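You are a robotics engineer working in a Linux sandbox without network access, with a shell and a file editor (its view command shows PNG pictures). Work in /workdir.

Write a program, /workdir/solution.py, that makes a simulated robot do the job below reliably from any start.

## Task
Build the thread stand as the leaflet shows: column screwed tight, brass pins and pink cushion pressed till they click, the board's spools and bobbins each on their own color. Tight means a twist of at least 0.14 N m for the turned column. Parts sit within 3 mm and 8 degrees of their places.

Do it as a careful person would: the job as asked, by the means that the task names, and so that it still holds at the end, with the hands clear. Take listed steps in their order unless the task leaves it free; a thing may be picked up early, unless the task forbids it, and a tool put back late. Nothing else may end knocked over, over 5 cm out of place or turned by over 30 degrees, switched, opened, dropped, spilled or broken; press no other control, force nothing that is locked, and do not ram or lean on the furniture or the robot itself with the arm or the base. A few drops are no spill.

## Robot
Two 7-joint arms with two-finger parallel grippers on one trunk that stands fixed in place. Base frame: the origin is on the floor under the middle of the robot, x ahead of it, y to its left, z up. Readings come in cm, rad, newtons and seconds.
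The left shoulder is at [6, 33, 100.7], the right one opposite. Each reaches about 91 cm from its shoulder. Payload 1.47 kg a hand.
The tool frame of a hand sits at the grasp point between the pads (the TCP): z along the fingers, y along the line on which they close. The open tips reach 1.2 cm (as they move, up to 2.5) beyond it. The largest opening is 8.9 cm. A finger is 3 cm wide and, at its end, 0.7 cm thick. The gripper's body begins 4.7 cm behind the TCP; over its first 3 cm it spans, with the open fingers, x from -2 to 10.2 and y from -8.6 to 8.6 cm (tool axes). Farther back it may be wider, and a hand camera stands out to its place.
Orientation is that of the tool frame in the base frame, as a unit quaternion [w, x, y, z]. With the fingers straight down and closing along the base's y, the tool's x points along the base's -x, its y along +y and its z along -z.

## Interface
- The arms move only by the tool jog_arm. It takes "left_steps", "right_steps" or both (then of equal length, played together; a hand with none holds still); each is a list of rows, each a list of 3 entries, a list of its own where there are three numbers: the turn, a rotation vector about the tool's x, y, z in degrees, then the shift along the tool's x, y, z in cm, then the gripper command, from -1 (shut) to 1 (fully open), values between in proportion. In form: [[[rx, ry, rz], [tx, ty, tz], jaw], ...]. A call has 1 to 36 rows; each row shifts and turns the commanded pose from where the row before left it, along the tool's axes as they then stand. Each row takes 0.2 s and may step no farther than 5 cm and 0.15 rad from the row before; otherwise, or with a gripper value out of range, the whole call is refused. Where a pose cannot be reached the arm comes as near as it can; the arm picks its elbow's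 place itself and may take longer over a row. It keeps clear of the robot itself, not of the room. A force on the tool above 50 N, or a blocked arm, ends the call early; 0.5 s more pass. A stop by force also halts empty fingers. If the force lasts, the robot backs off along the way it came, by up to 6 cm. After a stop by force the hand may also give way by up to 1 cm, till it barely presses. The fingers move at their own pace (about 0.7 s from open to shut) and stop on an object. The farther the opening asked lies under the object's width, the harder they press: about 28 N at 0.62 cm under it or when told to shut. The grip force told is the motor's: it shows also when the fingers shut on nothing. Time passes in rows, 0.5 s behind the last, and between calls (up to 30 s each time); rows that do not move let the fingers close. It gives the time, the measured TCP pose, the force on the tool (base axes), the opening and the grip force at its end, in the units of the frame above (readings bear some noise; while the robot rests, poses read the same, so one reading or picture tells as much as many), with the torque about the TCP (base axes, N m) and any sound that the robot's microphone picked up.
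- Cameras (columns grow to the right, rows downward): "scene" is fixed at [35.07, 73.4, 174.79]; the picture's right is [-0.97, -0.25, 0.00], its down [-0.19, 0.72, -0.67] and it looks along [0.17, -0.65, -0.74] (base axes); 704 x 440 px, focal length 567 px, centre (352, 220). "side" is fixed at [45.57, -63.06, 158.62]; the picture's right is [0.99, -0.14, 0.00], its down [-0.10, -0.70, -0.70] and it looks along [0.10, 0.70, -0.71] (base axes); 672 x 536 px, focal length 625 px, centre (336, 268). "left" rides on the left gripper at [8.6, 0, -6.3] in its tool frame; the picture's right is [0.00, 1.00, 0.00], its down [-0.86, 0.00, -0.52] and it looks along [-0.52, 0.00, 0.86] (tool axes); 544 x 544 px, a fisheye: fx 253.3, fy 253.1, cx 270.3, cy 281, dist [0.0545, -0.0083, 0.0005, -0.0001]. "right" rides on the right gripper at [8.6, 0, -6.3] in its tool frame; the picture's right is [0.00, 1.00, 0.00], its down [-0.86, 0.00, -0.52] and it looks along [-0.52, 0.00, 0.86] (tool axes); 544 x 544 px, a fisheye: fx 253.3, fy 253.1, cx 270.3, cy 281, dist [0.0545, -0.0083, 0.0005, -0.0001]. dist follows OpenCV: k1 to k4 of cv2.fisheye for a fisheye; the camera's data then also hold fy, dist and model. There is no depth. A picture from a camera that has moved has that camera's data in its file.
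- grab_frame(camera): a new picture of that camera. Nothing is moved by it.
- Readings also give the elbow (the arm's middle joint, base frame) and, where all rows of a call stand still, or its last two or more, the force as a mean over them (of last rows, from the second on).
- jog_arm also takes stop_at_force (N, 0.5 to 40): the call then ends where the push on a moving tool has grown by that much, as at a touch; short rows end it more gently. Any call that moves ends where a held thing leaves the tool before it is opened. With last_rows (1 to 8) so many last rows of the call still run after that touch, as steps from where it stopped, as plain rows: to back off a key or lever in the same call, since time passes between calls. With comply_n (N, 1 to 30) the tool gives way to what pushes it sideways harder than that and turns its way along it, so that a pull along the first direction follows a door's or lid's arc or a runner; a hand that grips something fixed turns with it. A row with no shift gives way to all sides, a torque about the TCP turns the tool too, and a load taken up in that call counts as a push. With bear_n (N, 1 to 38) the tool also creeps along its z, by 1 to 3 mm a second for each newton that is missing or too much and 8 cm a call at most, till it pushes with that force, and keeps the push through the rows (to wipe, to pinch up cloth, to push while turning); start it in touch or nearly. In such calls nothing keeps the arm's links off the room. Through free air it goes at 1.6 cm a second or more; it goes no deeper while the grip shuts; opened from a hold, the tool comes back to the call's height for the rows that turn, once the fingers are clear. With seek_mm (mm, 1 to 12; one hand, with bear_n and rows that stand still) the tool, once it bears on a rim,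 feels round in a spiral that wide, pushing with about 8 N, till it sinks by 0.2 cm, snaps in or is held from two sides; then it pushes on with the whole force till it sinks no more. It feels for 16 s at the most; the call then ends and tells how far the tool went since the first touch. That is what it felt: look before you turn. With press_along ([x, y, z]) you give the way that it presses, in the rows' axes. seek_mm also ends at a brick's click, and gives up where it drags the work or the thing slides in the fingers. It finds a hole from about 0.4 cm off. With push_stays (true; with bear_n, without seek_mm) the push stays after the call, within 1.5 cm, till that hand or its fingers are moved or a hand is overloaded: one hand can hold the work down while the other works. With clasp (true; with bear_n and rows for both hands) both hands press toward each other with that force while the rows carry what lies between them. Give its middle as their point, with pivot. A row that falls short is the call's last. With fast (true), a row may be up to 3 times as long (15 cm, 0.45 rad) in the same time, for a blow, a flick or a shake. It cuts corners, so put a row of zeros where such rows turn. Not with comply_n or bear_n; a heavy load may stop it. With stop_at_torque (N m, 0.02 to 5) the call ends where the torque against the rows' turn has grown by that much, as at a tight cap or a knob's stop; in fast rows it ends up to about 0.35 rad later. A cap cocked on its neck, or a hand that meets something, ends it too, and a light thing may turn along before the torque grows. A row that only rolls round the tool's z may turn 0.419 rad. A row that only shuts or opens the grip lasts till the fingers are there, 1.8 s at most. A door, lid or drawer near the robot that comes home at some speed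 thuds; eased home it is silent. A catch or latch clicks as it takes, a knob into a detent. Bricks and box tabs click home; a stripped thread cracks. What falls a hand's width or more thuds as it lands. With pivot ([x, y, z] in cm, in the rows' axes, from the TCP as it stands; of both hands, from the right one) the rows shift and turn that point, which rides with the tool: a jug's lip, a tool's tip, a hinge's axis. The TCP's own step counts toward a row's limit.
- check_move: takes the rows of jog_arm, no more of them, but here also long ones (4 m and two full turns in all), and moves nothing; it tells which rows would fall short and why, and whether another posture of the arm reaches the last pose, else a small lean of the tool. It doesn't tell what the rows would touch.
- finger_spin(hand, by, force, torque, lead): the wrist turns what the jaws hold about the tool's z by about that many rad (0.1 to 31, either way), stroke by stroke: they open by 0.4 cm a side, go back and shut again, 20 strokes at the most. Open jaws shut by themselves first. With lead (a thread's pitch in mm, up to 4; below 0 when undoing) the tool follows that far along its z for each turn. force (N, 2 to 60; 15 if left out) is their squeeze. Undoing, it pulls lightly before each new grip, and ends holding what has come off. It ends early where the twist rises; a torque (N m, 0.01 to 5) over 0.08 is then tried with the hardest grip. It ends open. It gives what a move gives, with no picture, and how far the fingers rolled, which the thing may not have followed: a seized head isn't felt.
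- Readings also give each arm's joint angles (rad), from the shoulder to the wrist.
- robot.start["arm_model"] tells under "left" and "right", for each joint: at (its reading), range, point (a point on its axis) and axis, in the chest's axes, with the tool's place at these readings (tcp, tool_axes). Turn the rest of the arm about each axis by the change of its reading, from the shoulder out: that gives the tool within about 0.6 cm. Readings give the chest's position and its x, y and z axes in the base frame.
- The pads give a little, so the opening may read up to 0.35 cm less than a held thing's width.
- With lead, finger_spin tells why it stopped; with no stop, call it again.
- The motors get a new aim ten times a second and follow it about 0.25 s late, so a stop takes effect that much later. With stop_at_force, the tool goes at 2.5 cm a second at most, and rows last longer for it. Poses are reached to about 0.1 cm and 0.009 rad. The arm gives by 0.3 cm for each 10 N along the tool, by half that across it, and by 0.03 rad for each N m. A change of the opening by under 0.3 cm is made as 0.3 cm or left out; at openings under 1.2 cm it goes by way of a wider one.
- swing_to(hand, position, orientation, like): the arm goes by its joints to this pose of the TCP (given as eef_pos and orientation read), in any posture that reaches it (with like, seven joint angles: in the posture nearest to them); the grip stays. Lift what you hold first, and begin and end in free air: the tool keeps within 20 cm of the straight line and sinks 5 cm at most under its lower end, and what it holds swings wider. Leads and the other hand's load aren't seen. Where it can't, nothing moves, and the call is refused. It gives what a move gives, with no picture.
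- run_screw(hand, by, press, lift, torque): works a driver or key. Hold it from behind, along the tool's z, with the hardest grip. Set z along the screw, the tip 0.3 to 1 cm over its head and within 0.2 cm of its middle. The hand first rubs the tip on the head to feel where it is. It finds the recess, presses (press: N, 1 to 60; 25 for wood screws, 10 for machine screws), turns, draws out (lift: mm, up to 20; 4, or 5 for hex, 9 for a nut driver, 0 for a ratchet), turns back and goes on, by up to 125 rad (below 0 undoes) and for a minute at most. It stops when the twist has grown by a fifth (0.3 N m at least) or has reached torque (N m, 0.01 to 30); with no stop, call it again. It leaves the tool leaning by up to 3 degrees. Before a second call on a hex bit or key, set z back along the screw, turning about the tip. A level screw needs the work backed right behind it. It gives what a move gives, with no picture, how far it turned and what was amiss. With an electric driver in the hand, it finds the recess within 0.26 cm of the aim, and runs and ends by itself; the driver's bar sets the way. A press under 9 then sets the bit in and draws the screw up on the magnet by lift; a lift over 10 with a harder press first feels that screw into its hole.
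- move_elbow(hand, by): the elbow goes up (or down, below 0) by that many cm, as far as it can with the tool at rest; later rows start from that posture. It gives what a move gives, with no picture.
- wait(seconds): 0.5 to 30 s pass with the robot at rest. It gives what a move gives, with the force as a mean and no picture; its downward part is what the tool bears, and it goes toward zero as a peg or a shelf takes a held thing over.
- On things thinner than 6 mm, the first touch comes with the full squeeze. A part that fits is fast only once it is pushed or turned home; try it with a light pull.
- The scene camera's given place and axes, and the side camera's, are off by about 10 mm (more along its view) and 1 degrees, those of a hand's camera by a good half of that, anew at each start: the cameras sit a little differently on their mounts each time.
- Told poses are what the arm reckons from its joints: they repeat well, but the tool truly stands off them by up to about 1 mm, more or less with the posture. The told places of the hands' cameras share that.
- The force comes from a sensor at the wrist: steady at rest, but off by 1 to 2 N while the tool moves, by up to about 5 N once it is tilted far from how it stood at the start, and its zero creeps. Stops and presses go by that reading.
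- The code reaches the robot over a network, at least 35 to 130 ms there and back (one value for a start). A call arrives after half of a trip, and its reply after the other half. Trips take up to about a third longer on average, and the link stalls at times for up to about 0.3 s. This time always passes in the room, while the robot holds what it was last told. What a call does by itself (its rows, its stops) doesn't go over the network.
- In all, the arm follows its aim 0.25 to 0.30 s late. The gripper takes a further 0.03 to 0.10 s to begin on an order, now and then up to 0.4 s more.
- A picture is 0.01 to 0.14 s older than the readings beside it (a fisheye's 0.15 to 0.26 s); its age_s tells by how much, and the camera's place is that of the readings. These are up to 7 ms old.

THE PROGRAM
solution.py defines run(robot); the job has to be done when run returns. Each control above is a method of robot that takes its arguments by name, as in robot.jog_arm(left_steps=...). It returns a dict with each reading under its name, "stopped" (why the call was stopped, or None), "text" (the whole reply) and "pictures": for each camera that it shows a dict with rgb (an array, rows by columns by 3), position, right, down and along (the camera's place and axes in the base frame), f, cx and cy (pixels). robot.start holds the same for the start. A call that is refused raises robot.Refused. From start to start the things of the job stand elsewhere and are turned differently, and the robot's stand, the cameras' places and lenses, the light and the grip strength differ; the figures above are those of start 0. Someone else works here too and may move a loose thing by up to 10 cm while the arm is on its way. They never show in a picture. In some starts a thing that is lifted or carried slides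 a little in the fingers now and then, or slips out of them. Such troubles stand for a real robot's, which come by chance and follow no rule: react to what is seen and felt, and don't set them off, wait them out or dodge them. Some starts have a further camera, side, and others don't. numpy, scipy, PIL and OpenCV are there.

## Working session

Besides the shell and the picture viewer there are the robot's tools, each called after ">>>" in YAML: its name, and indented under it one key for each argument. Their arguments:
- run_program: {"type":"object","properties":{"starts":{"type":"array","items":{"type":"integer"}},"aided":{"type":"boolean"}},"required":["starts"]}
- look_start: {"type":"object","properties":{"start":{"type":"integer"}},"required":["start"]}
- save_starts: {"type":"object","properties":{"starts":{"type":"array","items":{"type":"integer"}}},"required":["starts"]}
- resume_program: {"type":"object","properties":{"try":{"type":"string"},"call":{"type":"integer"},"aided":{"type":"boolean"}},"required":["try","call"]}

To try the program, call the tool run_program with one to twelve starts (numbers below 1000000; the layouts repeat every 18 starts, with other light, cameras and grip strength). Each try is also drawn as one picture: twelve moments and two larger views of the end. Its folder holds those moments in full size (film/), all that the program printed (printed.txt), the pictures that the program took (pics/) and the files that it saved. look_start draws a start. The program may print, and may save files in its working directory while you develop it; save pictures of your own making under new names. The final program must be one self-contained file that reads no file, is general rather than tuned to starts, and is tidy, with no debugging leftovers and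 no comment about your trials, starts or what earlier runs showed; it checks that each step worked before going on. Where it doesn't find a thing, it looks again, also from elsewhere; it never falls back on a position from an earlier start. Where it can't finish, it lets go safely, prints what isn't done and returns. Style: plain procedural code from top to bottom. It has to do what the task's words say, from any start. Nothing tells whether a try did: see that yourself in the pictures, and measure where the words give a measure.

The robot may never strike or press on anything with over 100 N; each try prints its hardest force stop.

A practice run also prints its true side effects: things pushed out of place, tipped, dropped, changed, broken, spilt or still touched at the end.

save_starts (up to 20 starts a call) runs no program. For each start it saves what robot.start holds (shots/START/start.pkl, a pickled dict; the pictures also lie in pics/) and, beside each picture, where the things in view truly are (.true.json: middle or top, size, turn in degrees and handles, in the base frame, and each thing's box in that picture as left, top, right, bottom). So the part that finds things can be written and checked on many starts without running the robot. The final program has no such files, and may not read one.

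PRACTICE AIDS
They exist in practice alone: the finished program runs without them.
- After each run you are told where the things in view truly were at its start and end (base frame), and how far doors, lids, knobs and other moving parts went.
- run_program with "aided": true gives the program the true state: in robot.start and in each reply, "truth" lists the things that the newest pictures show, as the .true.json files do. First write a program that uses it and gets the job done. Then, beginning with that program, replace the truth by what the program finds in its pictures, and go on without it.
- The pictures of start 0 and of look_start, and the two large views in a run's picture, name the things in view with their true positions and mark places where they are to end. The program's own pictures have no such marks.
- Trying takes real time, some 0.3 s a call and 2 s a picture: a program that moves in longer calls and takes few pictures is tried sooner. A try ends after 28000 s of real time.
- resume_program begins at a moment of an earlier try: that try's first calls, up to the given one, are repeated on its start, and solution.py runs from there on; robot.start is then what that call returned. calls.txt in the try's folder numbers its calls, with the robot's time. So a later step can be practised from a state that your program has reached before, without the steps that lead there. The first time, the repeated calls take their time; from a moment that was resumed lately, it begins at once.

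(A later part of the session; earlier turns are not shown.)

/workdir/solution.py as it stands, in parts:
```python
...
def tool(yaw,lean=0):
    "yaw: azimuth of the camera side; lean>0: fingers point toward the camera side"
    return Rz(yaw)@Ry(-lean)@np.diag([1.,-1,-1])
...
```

View /workdir/v/a.png

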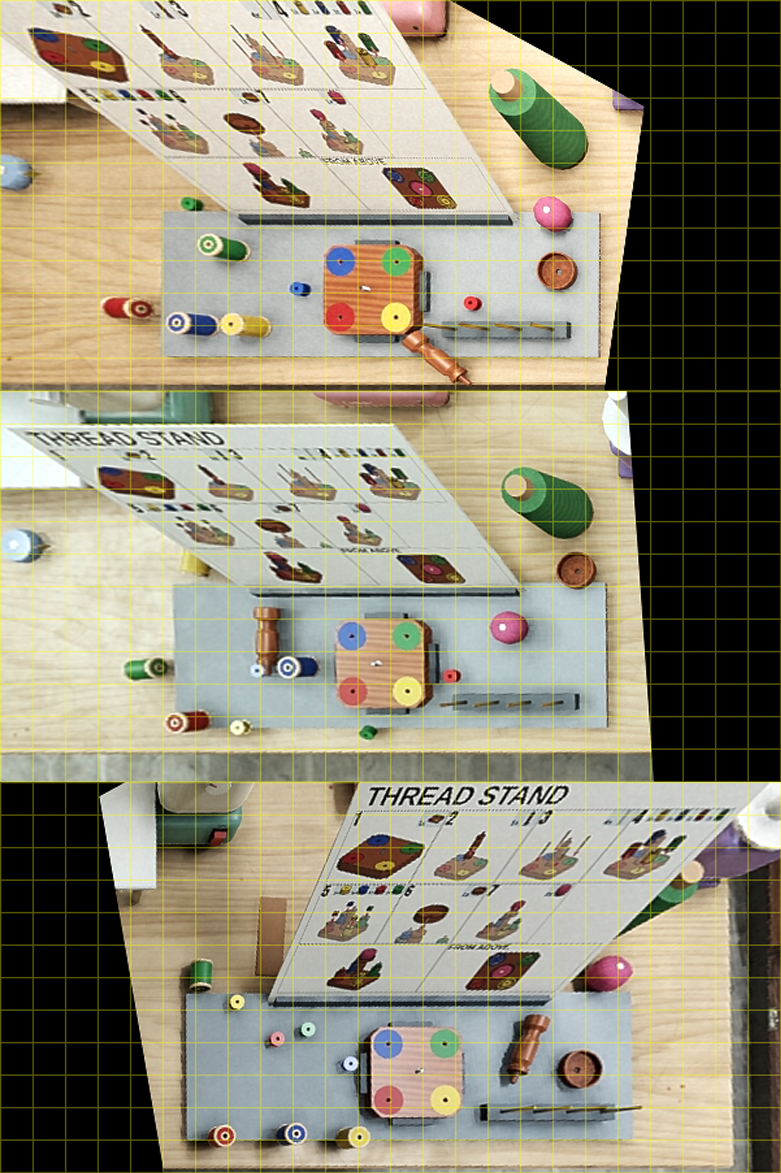

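```bash
cd /workdir; mkdir -p src; cat > src/a_head.py <<'E'
"""Builds the thread stand in the leaflet's order: column, pins, spools, bobbins, collar, cushion.

Lengths are in cm. A part is a body of revolution, placed by the middle of its foot and by its
axis from foot to top. The dict "job" carries the robot, its last reading and all that was seen.
"""
import itertools

import cv2
import numpy as np
from scipy.optimize import least_squares
from scipy.spatial.transform import Rotation

HANDS = ("left", "right")
COLOURS = ("yellow", "red", "green", "blue")
UP = np.array([0.0, 0.0, 1.0])
FINGERS_DOWN = np.diag([1.0, -1.0, -1.0])

# hull: cylinders (radius, from, to) that enclose the part; band: the stretch that the pads hold,
# with its width; least: the shortest line of contact that holds it; tilt: how far from upright it
# may be let go and still settles on its foot; two_way: either end may be the foot.
KINDS = {
    "column": dict(hull=[(1.48, 0, 2.0), (1.3, 0, 9.1), (0.38, 9.1, 10.4)], band=(3.95, 8.55),
                   width=2.55, least=2.0, tilt=0, two_way=False),
    "pin": dict(hull=[(0.25, 0, 7.6)], band=(4.2, 7.6),
                width=0.5, least=1.6, tilt=0, two_way=True),
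    "spool": dict(hull=[(1.6, 0, 4.0)], band=(0.0, 4.0),
                  width=3.1, least=1.4, tilt=10, two_way=True),
    "bobbin": dict(hull=[(1.0, 0, 1.2)], band=(0.0, 1.2),
                   width=2.0, least=0.7, tilt=30, two_way=True),
    "collar": dict(hull=[(2.8, 0, 1.6)], band=(0.3, 1.6),
                   width=5.55, least=0.7, tilt=30, two_way=False),
    "cushion": dict(hull=[(1.8, 0, 4.1), (2.35, 0.8, 3.8)], band=(1.3, 3.1),
                    width=4.65, least=1.1, tilt=10, two_way=False),
}

# The workplace in the frame of the base's top face: boxes as (from, to) along x, y and z.
BOARD = ((-10.0, 12.0), (-33.0, 33.0), (-4.0, -2.0))
TABLE = ((-14.0, 60.0), (-90.0, 90.0), (-9.0, -2.9))
PLATE = ((-6.6, 6.6), (-6.6, 6.6), (-4.0, 0.0))
FIXTURES = (
    BOARD, TABLE, PLATE,
    ((-7.8, 7.8), (-3.1, 3.1), (-4.0, -1.0)),      # jig
    ((-3.1, 3.1), (-7.8, 7.8), (-4.0, -1.0)),
    ((-7.0, -4.6), (-29.0, -10.4), (-4.0, -0.4)),  # pin rack
    ((10.1, 12.0), (-20.3, 20.3), (-4.0, -0.4)),   # the leaflet's ledge
    ((27.0, 60.0), (-90.0, 90.0), (-4.0, 40.0)),   # the machines at the back
)
LEAFLET = dict(foot=np.array([11.0, 0.0, -2.0]), lean=np.radians(27), half_width=20.9, length=33.0)
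WOOL_CONE = dict(foot=np.array([23.0, -27.0, -2.9]), radius=4.8, height=15.5)
HOLE_OFFSET, DOT_RADIUS = 4.1, 2.14


# ---------------------------------------------------------------- geometry

def unit(v):
    v = np.asarray(v, float)
    return v / np.maximum(np.linalg.norm(v, axis=-1, keepdims=True), 1e-9)


def turn(rotvec):
    return Rotation.from_rotvec(rotvec).as_matrix()


def angle_between(a, b):
    return np.degrees(np.arccos(np.clip(np.sum(unit(a) * unit(b), axis=-1), -1, 1)))


def frame_along(axis, beside=(0.0, 1.0, 0.0)):
    """Frames whose z is the axis and whose y lies as near to `beside` as it can."""
    z = unit(axis)
    x = np.cross(beside, z)
    x = unit(np.where(np.linalg.norm(x, axis=-1, keepdims=True) < 0.05, np.cross(UP, z), x))
    return np.stack([x, np.cross(z, x), z], axis=-1)


def length_of(kind):
    return max(top for _, _, top in KINDS[kind]["hull"])


def radius_of(kind):
    return max(radius for radius, _, _ in KINDS[kind]["hull"])


def middle_of(part):
    return part["foot"] + part["axis"] * length_of(part["kind"]) / 2


def name_of(part):
    return (part.get("colour", "") + " " + part["kind"]).strip()


def placed(part, foot, axis):
    return dict(part, foot=np.asarray(foot, float), axis=unit(axis))


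def reversed_part(part):
    return placed(part, part["foot"] + part["axis"] * length_of(part["kind"]), -part["axis"])


def on_stand(job, point):
    """A point of the base's frame, in the robot's frame."""
    return job["stand"]["origin"] + np.asarray(point, float) @ job["stand"]["axes"].T


def in_stand(job, point):
    return (point - job["stand"]["origin"]) @ job["stand"]["axes"]


def corner_distance(*excesses):
    """Signed distance from a shape, given how far a point lies beyond each pair of its faces."""
    outside = np.sqrt(sum(np.maximum(e, 0) ** 2 for e in excesses))
    return outside + np.minimum(np.maximum.reduce(excesses), 0)


def box_distance(points, box):
    return corner_distance(*[np.abs(points[..., i] - (a + b) / 2) - (b - a) / 2
                             for i, (a, b) in enumerate(box)])


def hull_distance(points, foot, axis, hull):
    offset = points - foot.astype(points.dtype)
    along = offset @ axis.astype(points.dtype)
    across = np.sqrt(np.maximum(np.einsum("...i,...i", offset, offset) - along ** 2, 0))
    return np.minimum.reduce([corner_distance(across - r, np.abs(along - (a + b) / 2) - (b - a) / 2)
                              for r, a, b in hull])


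def part_distance(points, part):
    return hull_distance(points, part["foot"], part["axis"], KINDS[part["kind"]]["hull"])


def fixture_distance(job, points):
    local = in_stand(job, points).astype(np.float32)
    found = [box_distance(local, box) for box in FIXTURES]
    found.append(hull_distance(local, WOOL_CONE["foot"], UP, [(WOOL_CONE["radius"], 0, WOOL_CONE["height"])]))
    x, y, z = np.moveaxis(local - LEAFLET["foot"].astype(np.float32), -1, 0)
    sin, cos = float(np.sin(LEAFLET["lean"])), float(np.cos(LEAFLET["lean"]))
    found.append(corner_distance(z * sin - x * cos, np.abs(y) - LEAFLET["half_width"],
                                 x * sin + z * cos - LEAFLET["length"]))
    return np.minimum.reduce(found)


def scene_distance(job, points, parts):
    """Distance of points from the fixtures and from these parts."""
    points = np.asarray(points, np.float32)
    flat = points.reshape(-1, 3)
    distance = fixture_distance(job, flat)
    for part in parts:
        reach = np.hypot(length_of(part["kind"]) / 2, radius_of(part["kind"])) + 7
        offset = flat - middle_of(part).astype(np.float32)
        near = np.einsum("ij,ij->i", offset, offset) < reach ** 2
        distance[near] = np.minimum(distance[near], part_distance(flat[near], part))
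    return distance.reshape(points.shape[:-1])


def other_parts(job, part=None):
    """The parts whose place is known, without this one."""
    return [p for p in job["parts"] if "foot" in p and (part is None or p["id"] != part["id"])]

E
cat > src/b_hand.py <<'E'

# ---------------------------------------------------------------- the hand and what it may touch

def tip_reach(width):
    """How far the finger tips stand beyond the TCP at this opening."""
    return np.sqrt(5.5 ** 2 - (width / 2 - 0.9) ** 2) - 3.0


def finger_balls(width):
    """Balls (x, y, z, radius) in the tool frame that fill both fingers."""
    pad, tip = width / 2, tip_reach(width)
    balls = [(x, pad + y, tip, 0) for x in (-1.5, 0, 1.5) for y in (0, 0.7)]
    balls += [(x, pad + 1.35, tip - 1.1, 0) for x in (-1.5, 0, 1.5)]
    balls += [(x, pad + 0.35, tip - 0.55, 0.35) for x in (-1.15, -0.55, 0, 0.55, 1.15)]
    balls += [(x, pad + 0.68, tip - z, 0.7) for x in (-0.9, 0, 0.9) for z in (1.6, 2.5, 3.4, 4.2)]
    return np.array([(x, side * y, z, r) for x, y, z, r in balls for side in (-1, 1)])


def body_balls(width):
    """Balls that fill the links, the gripper's body, its camera and the wrist."""
    pad, tip = width / 2, tip_reach(width)
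    bend = np.arcsin((pad - 0.9) / 5.5) + 0.42
    knuckle = np.array([3.5 + 5 * np.sin(bend), -9.1 + 5 * np.cos(bend)])
    joint, root = np.array([pad + 2.6, tip - 6.1]), np.array([pad + 1.1, tip - 4.6])
    links = [(0, *knuckle, 0.9), (0, *(knuckle + joint) / 2, 0.9), (0, *(knuckle + (3.5, -9.1)) / 2, 0.9)]
    links += [(x, *at, 0.9) for x in (-0.7, 0.7) for at in (joint, root, (joint + root) / 2, (root + (2, -7.6)) / 2)]
    balls = [(x, side * y, z, r) for x, y, z, r in links for side in (-1, 1)]
    balls += [(x, y, -5.6, 1.0) for x in (-1.5, -0.5, 0.5, 1.5) for y in np.linspace(-4.2, 4.2, 8)]
    balls += [(0, y, z, r) for y, z, r in [(-2.6, -8, 3.0), (0, -8, 3.0), (2.6, -8, 3.0), (-1.7, -11, 3.5), (1.7, -11, 3.5)]]
    balls += [(0, 0, -14, 4.4), (0, 0, -17, 5.4), (0, 0, -21, 5), (0, 0, -25, 5)]
    balls += [(-4.4, y, z, 1.5) for y in (-0.8, 0.8) for z in (-8.6, -10.9)]
    balls += [(9.2, 0, -7.9, 2.2), (7.2, 0, -9.9, 0.8), (5.9, 0, -10.9, 0.8), (4.6, 0, -11.9, 0.8)]
    return np.array(balls)


def part_balls(part):
    """Points on the rims of a part, as balls without size."""
    angles = np.arange(10) * np.pi / 5
    ring = np.c_[np.cos(angles), np.sin(angles), 0 * angles] @ frame_along(part["axis"]).T
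    points = [part["foot"] + height * part["axis"] + radius * ring
              for radius, low, high in KINDS[part["kind"]]["hull"]
              for height in np.linspace(low, high, 2 + int((high - low) / 1.5))]
    return np.pad(np.concatenate(points), ((0, 0), (0, 1)))


def ball_clearance(job, positions, frames, balls, parts):
    """For each tool pose, the least room between these balls and the scene."""
    least = []
    for i in range(0, len(positions), 500):
        points = positions[i:i + 500, None] + balls[:, :3] @ frames[i:i + 500].transpose(0, 2, 1)
        least.append((scene_distance(job, points, parts) - balls[:, 3]).min(axis=1))
    return np.concatenate(least) if least else np.zeros(0)


def wrist_clearance(job, positions, frames):
    """The room under the last joint, which may hang 7.6 cm below the axis of a leaning tool."""
    along = frames[:, :, 2]
    joint = positions - 24.7 * along - 7.6 * (UP - along * along[:, 2:])
    return scene_distance(job, joint, other_parts(job)) - 6.0


def reach_margin(job, hand, positions, frames):
    """How much farther the arm could stretch at these tool poses."""
    along = frames[..., 2]
    wrist = positions - 24.7 * along - job["shoulder"][hand]
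    axial = np.sum(wrist * along, axis=-1)
    radial = np.sqrt(np.maximum(np.sum(wrist ** 2, axis=-1) - axial ** 2, 0))
    return 64.6 - np.hypot(axial, radial - 7.6)


def bearing(job, hand, positions):
    offset = positions - job["shoulder"][hand]
    return np.arctan2(offset[..., 1], offset[..., 0])


def coordinates(job, hand, positions, frames):
    """Tool poses as (x, y, z, lean about x, lean about y, roll); roll counts from the arm's bearing."""
    along = frames[..., 2]
    lean = unit(np.cross(-UP, along)) * np.arccos(np.clip(-along[..., 2:], -1, 1))
    side = np.einsum("...ji,...j->...i", turn(lean), frames[..., 0])
    roll = np.arctan2(side[..., 1], side[..., 0]) - bearing(job, hand, positions)
    return np.concatenate([positions, lean[..., :2], ((roll + np.pi) % (2 * np.pi) - np.pi)[..., None]], axis=-1)


def poses_at(job, hand, coords):
    positions = coords[..., :3]
    yaw = coords[..., 5] + bearing(job, hand, positions)
    lean = np.concatenate([coords[..., 3:5], 0 * coords[..., :1]], axis=-1)
    return positions, turn(lean) @ turn(yaw[..., None] * UP) @ FINGERS_DOWN


def comfort(job, hand, positions, frames, rise):
    """How well the arm can take these poses and rise from them; -inf where it cannot."""
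    coords = coordinates(job, hand, positions, frames)
    reach = np.minimum(reach_margin(job, hand, positions, frames),
                       reach_margin(job, hand, positions + rise * UP, frames))
    lean, roll = np.degrees(np.hypot(coords[:, 3], coords[:, 4])), np.degrees(np.abs(coords[:, 5]))
    score = 0.3 * np.minimum(reach, 2.5) - (lean / 60) ** 2 - 0.4 * (roll / 140) ** 2
    return np.where((reach > 0.6) & (lean < 72) & (roll < 145), score, -np.inf)


# ---------------------------------------------------------------- moving

def call(job, control, **arguments):
    reply = getattr(job["robot"], control)(**arguments)
    job["reading"] = reply
    return reply


def pose_of(job, hand):
    w, x, y, z = job["reading"][hand + "_orientation"]
    return np.array(job["reading"][hand + "_eef_pos"]), Rotation.from_quat([x, y, z, w]).as_matrix()


def width_of(job, hand):
    return job["reading"][hand + "_width"]


def force_on(job, hand):
    return np.array(job["reading"].get(hand + "_mean force", job["reading"][hand + "_force"]))


def rows_through(job, hand, positions, frames):
    """The rows that lead from the present pose through these poses."""
    position, frame = pose_of(job, hand)
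    rows = []
    for next_position, next_frame in zip(positions, frames):
        rotation = Rotation.from_matrix(frame.T @ next_frame).as_rotvec(degrees=True)
        rows.append([rotation.tolist(), ((next_position - position) @ frame).tolist(), job["jaw"][hand]])
        position, frame = next_position, next_frame
    return rows


def still_rows(job, hand, count):
    return [[[0, 0, 0], [0, 0, 0], job["jaw"][hand]] for _ in range(count)]


def jog(job, hand, rows, **options):
    """Plays rows; returns why they were stopped, or None."""
    for i in range(0, len(rows), 36):
        stopped = call(job, "jog_arm", **{hand + "_steps": rows[i:i + 36]}, **options)["stopped"]
        if stopped:
            return stopped
    return None


def shift(job, hand, offset, step=1.0, **options):
    """Moves the tool along a straight line without turning it."""
    count = max(1, int(np.ceil(np.linalg.norm(offset) / step)))
    row = [[0, 0, 0], (np.asarray(offset) @ pose_of(job, hand)[1] / count).tolist(), job["jaw"][hand]]
    return jog(job, hand, [row] * count, **options)


def set_opening(job, hand, width):
    job["jaw"][hand] = float(np.clip(width / 4.44 - 1, -1, 1))
    jog(job, hand, still_rows(job, hand, 1))


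def spread(waypoints, step, step_angle):
    """Coordinates along the straight stretches between waypoints, without the first."""
    coords = []
    for a, b in zip(waypoints, waypoints[1:]):
        distance = np.linalg.norm(b[:3] - a[:3])
        angle = np.linalg.norm(b[3:] - a[3:]) + distance / 40
        count = int(np.ceil(max(distance / step, angle / step_angle, 1e-6)))
        coords += [a + (b - a) * (i + 1) / count for i in range(count)]
    return np.array(coords)


def move_straight(job, hand, position, frame, step=2.0, **options):
    ends = [coordinates(job, hand, *pose_of(job, hand)), coordinates(job, hand, position, frame)]
    return jog(job, hand, rows_through(job, hand, *poses_at(job, hand, spread(ends, step, 0.13))), **options)


def settle_at(job, hand, position, frame, **options):
    """Goes to a nearby pose and corrects what the joints' steps leave over."""
    stopped = move_straight(job, hand, position, frame, **options)
    for _ in range(2):
        if stopped or np.linalg.norm(pose_of(job, hand)[0] - position) < 0.08:
            break
        stopped = move_straight(job, hand, position, frame, **options)
    return stopped


def routes(job, hand, start, goal, loaded):
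    """Waypoint lists from start to goal, the short and low ones first."""
    rng = np.random.default_rng(0)
    found = []
    for trial in range(500):
        boldness = min(1.0, trial / 250)
        first, last = start.copy(), goal.copy()
        level = min(start[2], goal[2]) + rng.uniform(0, 8 + 14 * boldness)
        for point in (first, last):
            if rng.random() < 0.3:
                point[:3] -= poses_at(job, hand, point)[1][:, 2] * rng.uniform(2, 8)
            else:
                point[2] = max(point[2], level - rng.uniform(0, 8) * rng.integers(2))
        via = first + (last - first) * rng.uniform(0.1, 0.9)
        if rng.random() < 0.7:
            via[2] = max(via[2], level)
            via[:2] += rng.normal((-4, 0), 5) * boldness
            via[3:] = first[3:] + (last[3:] - first[3:]) * rng.random(3)
            heading = bearing(job, hand, via[:3])
            via[3:5] += np.array([np.sin(heading), -np.cos(heading)]) * rng.uniform(0, 0.6) * boldness
        found.append(np.array([start, first, via, last, goal]))
    found.append(np.array([start, *np.linspace(start, goal, 5)[1:]]))
    found = np.array(found)
    steps = np.diff(found, axis=1)
    lengths = np.linalg.norm(steps[..., :3], axis=2) + 4 * np.linalg.norm(steps[..., 3:], axis=2)
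    heights = (found[:, 1:, 2] + found[:, :-1, 2]) / 2 - min(start[2], goal[2])
    cost = (lengths * (1 + (0.15 if loaded else 0) * heights)).sum(axis=1)
    return found[np.argsort(cost)]


def in_reach(job, hand, positions, frames):
    """Asks the robot whether the arm can follow these poses."""
    keep = np.unique(np.linspace(len(positions) - 1, 0, min(30, len(positions))).round().astype(int))
    rows = rows_through(job, hand, positions[keep], frames[keep])
    return "fall short" not in job["robot"].check_move(**{hand + "_steps": rows})["text"]


def find_route(job, hand, position, frame, width):
    """Coordinates of a way to this pose on which the hand and its load touch nothing, or None."""
    load = job["load"][hand]
    parts = other_parts(job, load)
    balls = [finger_balls(width), body_balls(width)] + ([part_balls(load)] if load else [])
    balls = np.concatenate(balls)
    start, goal = coordinates(job, hand, *pose_of(job, hand)), coordinates(job, hand, position, frame)
    ends = ball_clearance(job, *poses_at(job, hand, np.array([start, goal])), balls, parts)
    refusals = 0
    for waypoints in routes(job, hand, start, goal, load is not None):
        coords = spread(waypoints, 1.0, 0.07)
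        positions, frames = poses_at(job, hand, coords)
        if reach_margin(job, hand, positions, frames).min() < 0.3:
            continue
        if load:
            carried = in_stand(job, positions + frames @ middle_of(load))[:, 0]
            if carried.min() < min(carried[0], carried[-1], BOARD[0][0] + 3) - 0.3:
                continue
        needed = np.minimum.reduce([ends[0] - 0.15 + 0.2 * np.linalg.norm(positions - start[:3], axis=1),
                                    ends[1] - 0.15 + 0.2 * np.linalg.norm(positions - goal[:3], axis=1),
                                    np.full(len(coords), 1.3)])
        if any((ball_clearance(job, positions[i::4], frames[i::4], balls, parts) < needed[i::4]).any() for i in range(4)):
            continue
        if wrist_clearance(job, positions, frames).min() < 0:
            continue
        if in_reach(job, hand, positions, frames):
            return waypoints
        refusals += 1
        if refusals > 5:
            break
    return None


def travel(job, hand, position, frame, opening=None):
    """Takes the hand to a pose through free air; an empty hand may change its opening on the way."""
    width = width_of(job, hand)
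    if opening is not None and opening < width - 0.3 and width > 8:
        set_opening(job, hand, opening)
        width = opening
    waypoints = find_route(job, hand, position, frame, width if opening is None else max(width, opening))
    if waypoints is None:
        return False
    if opening is not None:
        job["jaw"][hand] = float(np.clip(opening / 4.44 - 1, -1, 1))
    coords = spread(waypoints, 2.0 if job["load"][hand] else 3.5, 0.135)
    stopped = jog(job, hand, rows_through(job, hand, *poses_at(job, hand, coords)))
    return not stopped and np.linalg.norm(pose_of(job, hand)[0] - position) < 1.0

E
cat > src/d_plan.py <<'E'

# ---------------------------------------------------------------- choosing grips

def holds_for(part):
    """The ways to hold a part: its foot and axis in the tool frame, and how firm each is."""
    kind = KINDS[part["kind"]]
    low, high = kind["band"]
    if part["kind"] == "pin" and abs(part["axis"][2]) < 0.7:
        low = 2.6
    heights = np.linspace(low, high, 5)
    slant, height, past = (g.ravel() for g in np.meshgrid(np.radians(np.arange(-165, 181, 15)), heights, (0.15, 0.45, 0.8, 1.3)))
    axes = np.c_[np.sin(slant), 0 * slant, -np.cos(slant)]
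    feet = (tip_reach(kind["width"]) - past)[:, None] * UP - height[:, None] * axes
    line = feet[:, None] + np.linspace(low, high, 41)[:, None] * axes[:, None]
    depth = tip_reach(kind["width"]) - line[..., 2]
    touching = (np.abs(line[..., 0]) < 1.45) & (depth > 0.1) & (depth < 3.8)
    contact = touching.mean(axis=1) * (high - low)
    depth = (depth * touching).sum(axis=1) / np.maximum(touching.sum(axis=1), 1)
    good = (contact >= kind["least"]) & (depth >= min(0.4, radius_of(part["kind"]) * 0.55))
    firmness = np.minimum(contact / kind["least"], 1.6) + np.minimum(depth, 1.0) * 0.7
    return feet[good], axes[good], firmness[good]


def poses_around(part, feet, axes, count=24):
    """For each hold, the tool poses round the part's axis at which the held part stands as `part` does."""
    beside = np.cross(UP, part["axis"]) if abs(part["axis"][2]) < 0.99 else (0, 1, 0)
    around = frame_along(part["axis"], unit(beside)) @ turn(np.arange(count)[:, None] * 2 * np.pi / count * UP)
    frames = around[None] @ frame_along(axes).transpose(0, 2, 1)[:, None]
    return part["foot"] - np.einsum("hkij,hj->hki", frames, feet), frames


def rate_poses(job, part, positions, frames, opening, rise, wanted=None, hands=HANDS):
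    """Scores, for each hand, of tool poses that take or leave the part; -inf where they collide."""
    shape = positions.shape[:-1]
    positions, frames = positions.reshape(-1, 3), frames.reshape(-1, 3, 3)
    scores = np.array([comfort(job, hand, positions, frames, rise) if hand in hands
                       else np.full(len(positions), -np.inf) for hand in HANDS])
    if wanted is not None:
        scores[~np.broadcast_to(wanted, (2,) + shape).reshape(2, -1)] = -np.inf
    alive = np.flatnonzero(np.isfinite(scores).any(axis=0))
    others = other_parts(job, part)
    room = np.full(len(positions), -np.inf)
    room[alive] = np.minimum(wrist_clearance(job, positions[alive], frames[alive]), 1.0)
    shut, wide = finger_balls(KINDS[part["kind"]]["width"]), finger_balls(opening)
    tips = np.concatenate([shut[:12], wide[:12]])
    checks = ((tips, [], 0.1, 2.0), (wide, others, 0.1, 1.0), (body_balls(opening), others + [part], 0.3, 1.0))
    for balls, parts, least, weight in checks:
        alive = alive[room[alive] > 0]
        room[alive] = np.minimum(room[alive], weight * (ball_clearance(job, positions[alive], frames[alive], balls, parts) - least))
    scores = np.where(room > 0, scores + 1.5 * np.sqrt(np.maximum(room, 0)), -np.inf)
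    return scores.reshape((2,) + shape)


def grip_options(job, part, opening):
    """All ways to take the part as it lies, with each hand's scores by hold and by turn."""
    options = []
    for version in [part, reversed_part(part)] if KINDS[part["kind"]]["two_way"] else [part]:
        if version["axis"][2] < -0.5 and KINDS[part["kind"]]["two_way"]:
            continue
        feet, axes, firmness = holds_for(version)
        positions, frames = poses_around(version, feet, axes)
        scores = rate_poses(job, version, positions, frames, opening, 3.5) + firmness[:, None]
        options.append(dict(part=version, feet=feet, axes=axes, positions=positions, frames=frames,
                            scores=scores, opening=opening))
    return options


def plans_to(job, options, goal, rise):
    """Plans that take the part with one grip to the goal, the best first."""
    plans = []
    for option in options:
        usable = np.isfinite(option["scores"]).any(axis=2)
        holds = np.flatnonzero(usable.any(axis=0))
        if not len(holds):
            continue
        positions, frames = poses_around(goal, option["feet"][holds], option["axes"][holds])
        ends = rate_poses(job, goal, positions, frames, option["opening"], rise, usable[:, holds, None])
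        totals = option["scores"][:, holds] + ends.max(axis=2, keepdims=True)
        for flat in np.argsort(-totals, axis=None)[:40]:
            side, index, around = np.unravel_index(flat, totals.shape)
            if np.isfinite(totals[side, index, around]):
                hold = holds[index]
                plans.append(dict(score=totals[side, index, around], hand=HANDS[side], part=option["part"], goal=goal,
                                  load=placed(option["part"], option["feet"][hold], option["axes"][hold]),
                                  position=option["positions"][hold, around], frame=option["frames"][hold, around],
                                  opening=option["opening"]))
    return sorted(plans, key=lambda plan: -plan["score"])


def leaving_poses(job, hand, goal, rise, opening):
    """Tool poses that put the hand's load at the goal, the best first."""
    load = job["load"][hand]
    positions, frames = poses_around(goal, load["foot"][None], load["axis"][None], 48)
    scores = rate_poses(job, goal, positions, frames, opening, rise, hands=[hand])[HANDS.index(hand), 0]
    roll = coordinates(job, hand, positions[0], frames[0])[:, 5] - coordinates(job, hand, *pose_of(job, hand))[5]
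    scores = scores - 0.1 * np.abs(roll)
    return [(positions[0, i], frames[0, i]) for i in np.argsort(-scores) if np.isfinite(scores[i])]

E
cat > build.py <<'E'
import sys
# usage: build.py file1 file2 ... (names in src/, concatenated into solution.py)
open('solution.py','w').write(''.join(open('src/'+f+'.py').read() for f in sys.argv[1:]).rstrip()+'\n')
E
cat > src/x_truth.py <<'E'

def truth_parts(things):
    parts=[]
    for t in things:
        n=t['name']; kind=[k for k in ('collar','column','pin','spool','bobbin','cushion') if k in n]
        if not kind or 'base' in n: continue
        kind=kind[0]; a=np.radians(t['yaw']-90); b=np.radians(t['tilt'])
        axis=np.array([np.sin(b)*np.cos(a),np.sin(b)*np.sin(a),np.cos(b)])
        p=dict(kind=kind,axis=axis,foot=np.array(t['centre'])-axis*t['size'][2]/2,id=len(parts))
        if kind in('spool','bobbin'): p['colour']=n.split()[0]
        parts.append(p)
    return parts
def truth_job(robot,start,things):
    parts=truth_parts(things)
    pins=[p for p in parts if p['kind']=='pin']
    top=max(pins,key=lambda p:p['foot'][1])['foot']
    job=dict(robot=robot,reading=start,jaw={h:1 for h in HANDS},load={h:None for h in HANDS},parts=parts)
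    job['shoulder']={h:np.array(start['arm_model'][h]['point'][0])+start['chest position'] for h in HANDS}
    job['stand']=dict(origin=np.array([top[0]+5.8,top[1]+12.5,88.9]),axes=np.eye(3))
    return job
E
cat > tplan.py <<'E'
import json,glob,pickle,sys,time
exec(''.join(open('src/'+f+'.py').read() for f in ('a_head','b_hand','d_plan','x_truth')))
np.set_printoptions(precision=2,suppress=True)
def load(s):
    d=pickle.load(open(f'shots/{s}/start.pkl','rb')); seen={}
    for f in glob.glob(f'shots/{s}/pics/*.true.json'):
        for t in json.load(open(f))['things']: seen[(t['name'],tuple(t['centre']))]=t
    return truth_job(None,d,[seen[k] for k in sorted(seen)])
SG=dict(yellow=(-1,-1),red=(-1,1),green=(1,-1),blue=(1,1))
if __name__=='__main__':
  for s in map(int,sys.argv[1:]):
    job=load(s); print('start',s,job['stand']['origin'])
    P=job['parts']; pins=[p for p in P if p['kind']=='pin']
    seq=[(p,(0,0,0),2.5) for p in P if p['kind']=='column']+[(p,(4.1*SG[c][0],4.1*SG[c][1],-1.2),2.2) for p,c in zip(pins[::-1],('blue','red','green','yellow'))]
    for k,z,r in (('spool',0,7.2),('bobbin',4,3.2)): seq+=[(p,(4.1*SG[p['colour']][0],4.1*SG[p['colour']][1],z),r) for p in P if p['kind']==k]
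    seq+=[(p,(0,0,9.1),2.0) for p in P if p['kind']=='collar']+[(p,(0,0,9.5),2.0) for p in P if p['kind']=='cushion']
    for p,g,r in seq:
        t=time.time(); o=grip_options(job,p,KINDS[p['kind']]['width']+1.0); goal=placed(p,on_stand(job,g),UP)
        pl=plans_to(job,o,goal,r)
        n=sum(np.isfinite(x['scores']).sum(axis=(1,2)) for x in o)
        print('  ',name_of(p).ljust(14),'tilt %3d'%angle_between(p['axis'],UP),n,'%.1fs'%(time.time()-t),'NONE' if not pl else '%s score %.2f slant %d lean %d'%(pl[0]['hand'],pl[0]['score'],np.degrees(np.arctan2(pl[0]['load']['axis'][0],-pl[0]['load']['axis'][2])),angle_between(pl[0]['frame'][:,2],-UP)))
        p.update(goal)
E
python3 tplan.py 0 1 14
```

```text
start 0 [59.  -1.  88.9]
   column         tilt 102 [52 26] 0.0s left score 3.68 slant 45 lean 58
   pin            tilt   0 [  32 1272] 0.1s right score 6.57 slant 14 lean 14
   pin            tilt   0 [1164 1775] 0.3s right score 6.77 slant 0 lean 0
   pin            tilt   0 [ 861 1828] 0.2s right score 6.79 slant 0 lean 0
   pin            tilt   0 [ 707 1892] 0.2s right score 6.80 slant 0 lean 0
   blue spool     tilt   0 [1104  308] 0.1s left score 6.75 slant 0 lean 0
   green spool    tilt   0 [847 104] 0.1s right score 6.22 slant 29 lean 29
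   red spool      tilt  90 [266   6] 0.1s left score 4.21 slant -45 lean 45
   yellow spool   tilt   0 [1075  571] 0.2s left score 6.73 slant 0 lean 0
   blue bobbin    tilt   0 [61 65] 0.0s left score 4.55 slant 0 lean 0
   green bobbin   tilt   0 [0 0] 0.0s NONE
   red bobbin     tilt   0 [ 0 12] 0.0s right score 4.54 slant 0 lean 0
   yellow bobbin  tilt  90 [0 0] 0.0s NONE
   collar         tilt   0 [  1 301] 0.0s right score 6.05 slant 0 lean 0
start 1 [64.  -6.  88.9]
   column         tilt  91 [ 0 20] 0.0s NONE
   pin            tilt  14 [  0 464] 0.1s right score 6.24 slant 29 lean 19
   pin            tilt   0 [ 583 1614] 0.2s right score 6.78 slant 0 lean 0
   pin            tilt   0 [ 455 1792] 0.2s right score 6.75 slant 0 lean 0
   pin            tilt   0 [ 313 1877] 0.2s right score 6.80 slant 0 lean 0
   blue spool     tilt   0 [1097  729] 0.1s left score 6.28 slant 14 lean 14
   green spool    tilt  90 [42  0] 0.0s NONE
   red spool      tilt   0 [1164  355] 0.1s left score 6.80 slant 0 lean 0
   yellow spool   tilt   0 [919 811] 0.2s right score 6.77 slant 0 lean 0
   blue bobbin    tilt   0 [0 0] 0.0s NONE
   green bobbin   tilt   0 [60  0] 0.0s NONE
   red bobbin     tilt   0 [65  0] 0.0s left score 4.55 slant 0 lean 0
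   yellow bobbin  tilt   0 [0 0] 0.0s NONE
   collar         tilt   0 [  0 216] 0.0s right score 5.99 slant 0 lean 0
start 14 [69.   4.  88.9]
   column         tilt  91 [ 3 10] 0.0s NONE
   pin            tilt   0 [  0 628] 0.1s right score 4.23 slant 59 lean 59
   pin            tilt   0 [ 768 1443] 0.2s left score 6.67 slant 14 lean 14
   pin            tilt   0 [ 692 1530] 0.1s right score 6.28 slant 29 lean 29
   pin            tilt   0 [ 445 1613] 0.2s right score 6.67 slant 14 lean 14
   blue spool     tilt   0 [731  60] 0.1s left score 6.11 slant 29 lean 29
   green spool    tilt  18 [662   0] 0.1s NONE
   red spool      tilt   0 [326   0] 0.1s left score 6.67 slant 14 lean 14
   yellow spool   tilt  90 [158 292] 0.1s left score 4.66 slant -59 lean 30
   blue bobbin    tilt   0 [0 0] 0.0s NONE
   green bobbin   tilt   0 [80  0] 0.0s NONE
   red bobbin     tilt   0 [76  0] 0.0s left score 4.55 slant 0 lean 0
   yellow bobbin  tilt   0 [80  0] 0.0s NONE
   collar         tilt  14 [14 44] 0.0s left score 5.74 slant 14 lean 11
```

```bash
cd /workdir; python3 - <<'E'
s=open('src/d_plan.py').read()
a=s.index('def holds_for'); b=s.index('def poses_around')
s=s[:a]+'''def holds_for(part):
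    """The ways to hold a part: its foot and axis in the tool frame, and how firm each is.

    A hold is set by the slant of the fingers against the axis, by the height of their lowest
    corner over the foot, and by how far their farthest corner goes past the axis.
    """
    kind = KINDS[part["kind"]]
    low, high = kind["band"]
    if part["kind"] == "pin" and abs(part["axis"][2]) < 0.7:
        low = 2.6
    heights = 0.22 + np.arange(-12, 15) * np.clip((high - low) / 7, 0.16, 0.5)
    pasts = (0.16, 0.45, 0.75, 1.05, 1.3, 1.5, 1.9, 2.4)
    slant, height, past = (g.ravel() for g in np.meshgrid(np.radians(np.arange(-165, 181, 15)), heights, pasts))
    sin, cos, tip = np.sin(slant), np.cos(slant), tip_reach(kind["width"])
    axes = np.c_[sin, 0 * sin, -cos]
    across = np.c_[cos, 0 * sin, sin] * np.where(sin < -1e-6, -1, 1)[:, None]
    feet = tip * UP - (height + 1.5 * np.abs(sin))[:, None] * axes - (past - 1.5 * np.abs(cos))[:, None] * across
    line = feet[:, None] + np.linspace(low, high, 41)[:, None] * axes[:, None]
    inside = np.minimum(tip - line[..., 2], 1.5 - np.abs(line[..., 0]))
    touching = (inside > 0.1) & (line[..., 2] > tip - 3.8)
    contact = touching.mean(axis=1) * (high - low)
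    inside = (inside * touching).sum(axis=1) / np.maximum(touching.sum(axis=1), 1)
    aside = np.abs((line[..., 0] * touching).sum(axis=1)) / np.maximum(touching.sum(axis=1), 1)
    good = (contact >= kind["least"]) & (inside >= min(0.38, radius_of(part["kind"]) * 0.55))
    firmness = np.minimum(contact / kind["least"], 1.5) + 0.9 * np.minimum(inside, 0.9) - 0.3 * aside
    return feet[good], axes[good], firmness[good]


'''+s[b:]
open('src/d_plan.py','w').write(s)
s=open('src/x_truth.py').read()
s=s.replace("('collar','column','pin','spool','bobbin','cushion')","('collar','column','cushion','pin','spool','bobbin')")
open('src/x_truth.py','w').write(s)
E
python3 tplan.py 0 1 14
```

```text
start 0 [59.  -1.  88.9]
   column         tilt 102 [110  54] 0.1s left score 3.47 slant 59 lean 42
   pin            tilt   0 [3462 5079] 0.6s left score 6.69 slant 0 lean 0
   pin            tilt   0 [2090 5149] 0.6s right score 6.78 slant 0 lean 0
   pin            tilt   0 [1629 5280] 0.5s right score 6.80 slant 0 lean 0
   pin            tilt   0 [ 880 6258] 0.6s right score 6.81 slant 0 lean 0
   blue spool     tilt   0 [3184  803] 0.4s left score 6.77 slant 0 lean 0
   green spool    tilt   0 [2490  279] 0.2s right score 6.21 slant 29 lean 29
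   red spool      tilt  90 [620  21] 0.1s left score 4.23 slant 59 lean 30
   yellow spool   tilt   0 [3113 1644] 0.4s left score 6.75 slant 0 lean 0
   blue bobbin    tilt   0 [251 210] 0.1s left score 4.62 slant 0 lean 0
   green bobbin   tilt   0 [14  0] 0.1s left score 3.74 slant 14 lean 14
   red bobbin     tilt   0 [20 85] 0.1s right score 4.62 slant 0 lean 0
   yellow bobbin  tilt  90 [0 0] 0.1s NONE
   collar         tilt   0 [  20 1097] 0.2s right score 6.17 slant 0 lean 0
   cushion        tilt   0 [  36 1449] 0.3s right score 5.80 slant 0 lean 0
start 1 [64.  -6.  88.9]
   column         tilt  91 [ 0 46] 0.0s NONE
   pin            tilt   0 [1387 4677] 0.4s right score 6.65 slant 14 lean 14
   pin            tilt   0 [ 974 5091] 0.5s right score 6.79 slant 0 lean 0
   pin            tilt   0 [ 649 5304] 0.5s right score 6.76 slant 0 lean 0
   pin            tilt   0 [ 326 5768] 0.5s right score 6.81 slant 0 lean 0
   blue spool     tilt   0 [3181 2180] 0.3s left score 6.22 slant 29 lean 29
   green spool    tilt  90 [84  0] 0.1s NONE
   red spool      tilt   0 [3362  937] 0.4s left score 6.81 slant 0 lean 0
   yellow spool   tilt   0 [2713 2480] 0.5s right score 6.80 slant 0 lean 0
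   blue bobbin    tilt   0 [8 2] 0.1s right score 3.31 slant 14 lean 14
   green bobbin   tilt   0 [199   8] 0.1s left score 3.30 slant 29 lean 29
   red bobbin     tilt   0 [252   8] 0.1s left score 4.62 slant 0 lean 0
   yellow bobbin  tilt   0 [34  0] 0.1s left score 3.74 slant 14 lean 14
   collar         tilt   0 [  17 1084] 0.1s right score 6.10 slant 0 lean 0
   cushion        tilt  14 [  0 308] 0.1s right score 4.26 slant 45 lean 39
start 14 [69.   4.  88.9]
   column         tilt  91 [ 5 19] 0.0s NONE
   pin            tilt   0 [1863 4282] 0.4s left score 6.44 slant 14 lean 14
   pin            tilt   0 [1590 4479] 0.5s right score 6.65 slant 14 lean 14
   pin            tilt   0 [ 943 4681] 0.3s right score 6.28 slant 29 lean 29
   pin            tilt   0 [ 649 5402] 0.4s right score 6.65 slant 14 lean 14
   blue spool     tilt   0 [2202  166] 0.2s left score 6.13 slant 29 lean 29
   green spool    tilt  18 [1957    0] 0.2s NONE
   red spool      tilt   0 [864   0] 0.2s left score 6.65 slant 14 lean 14
   yellow spool   tilt  90 [320 597] 0.2s left score 4.58 slant -59 lean 30
   blue bobbin    tilt   0 [16  0] 0.1s left score 3.59 slant 14 lean 14
   green bobbin   tilt   0 [292   0] 0.1s left score 3.29 slant 29 lean 29
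   red bobbin     tilt   0 [299  18] 0.1s left score 4.63 slant 0 lean 0
   yellow bobbin  tilt   0 [316   4] 0.1s left score 3.98 slant 0 lean 0
   collar         tilt  14 [107 322] 0.1s left score 5.85 slant 14 lean 11
   cushion        tilt   0 [   0 1014] 0.1s right score 4.93 slant 14 lean 14
```

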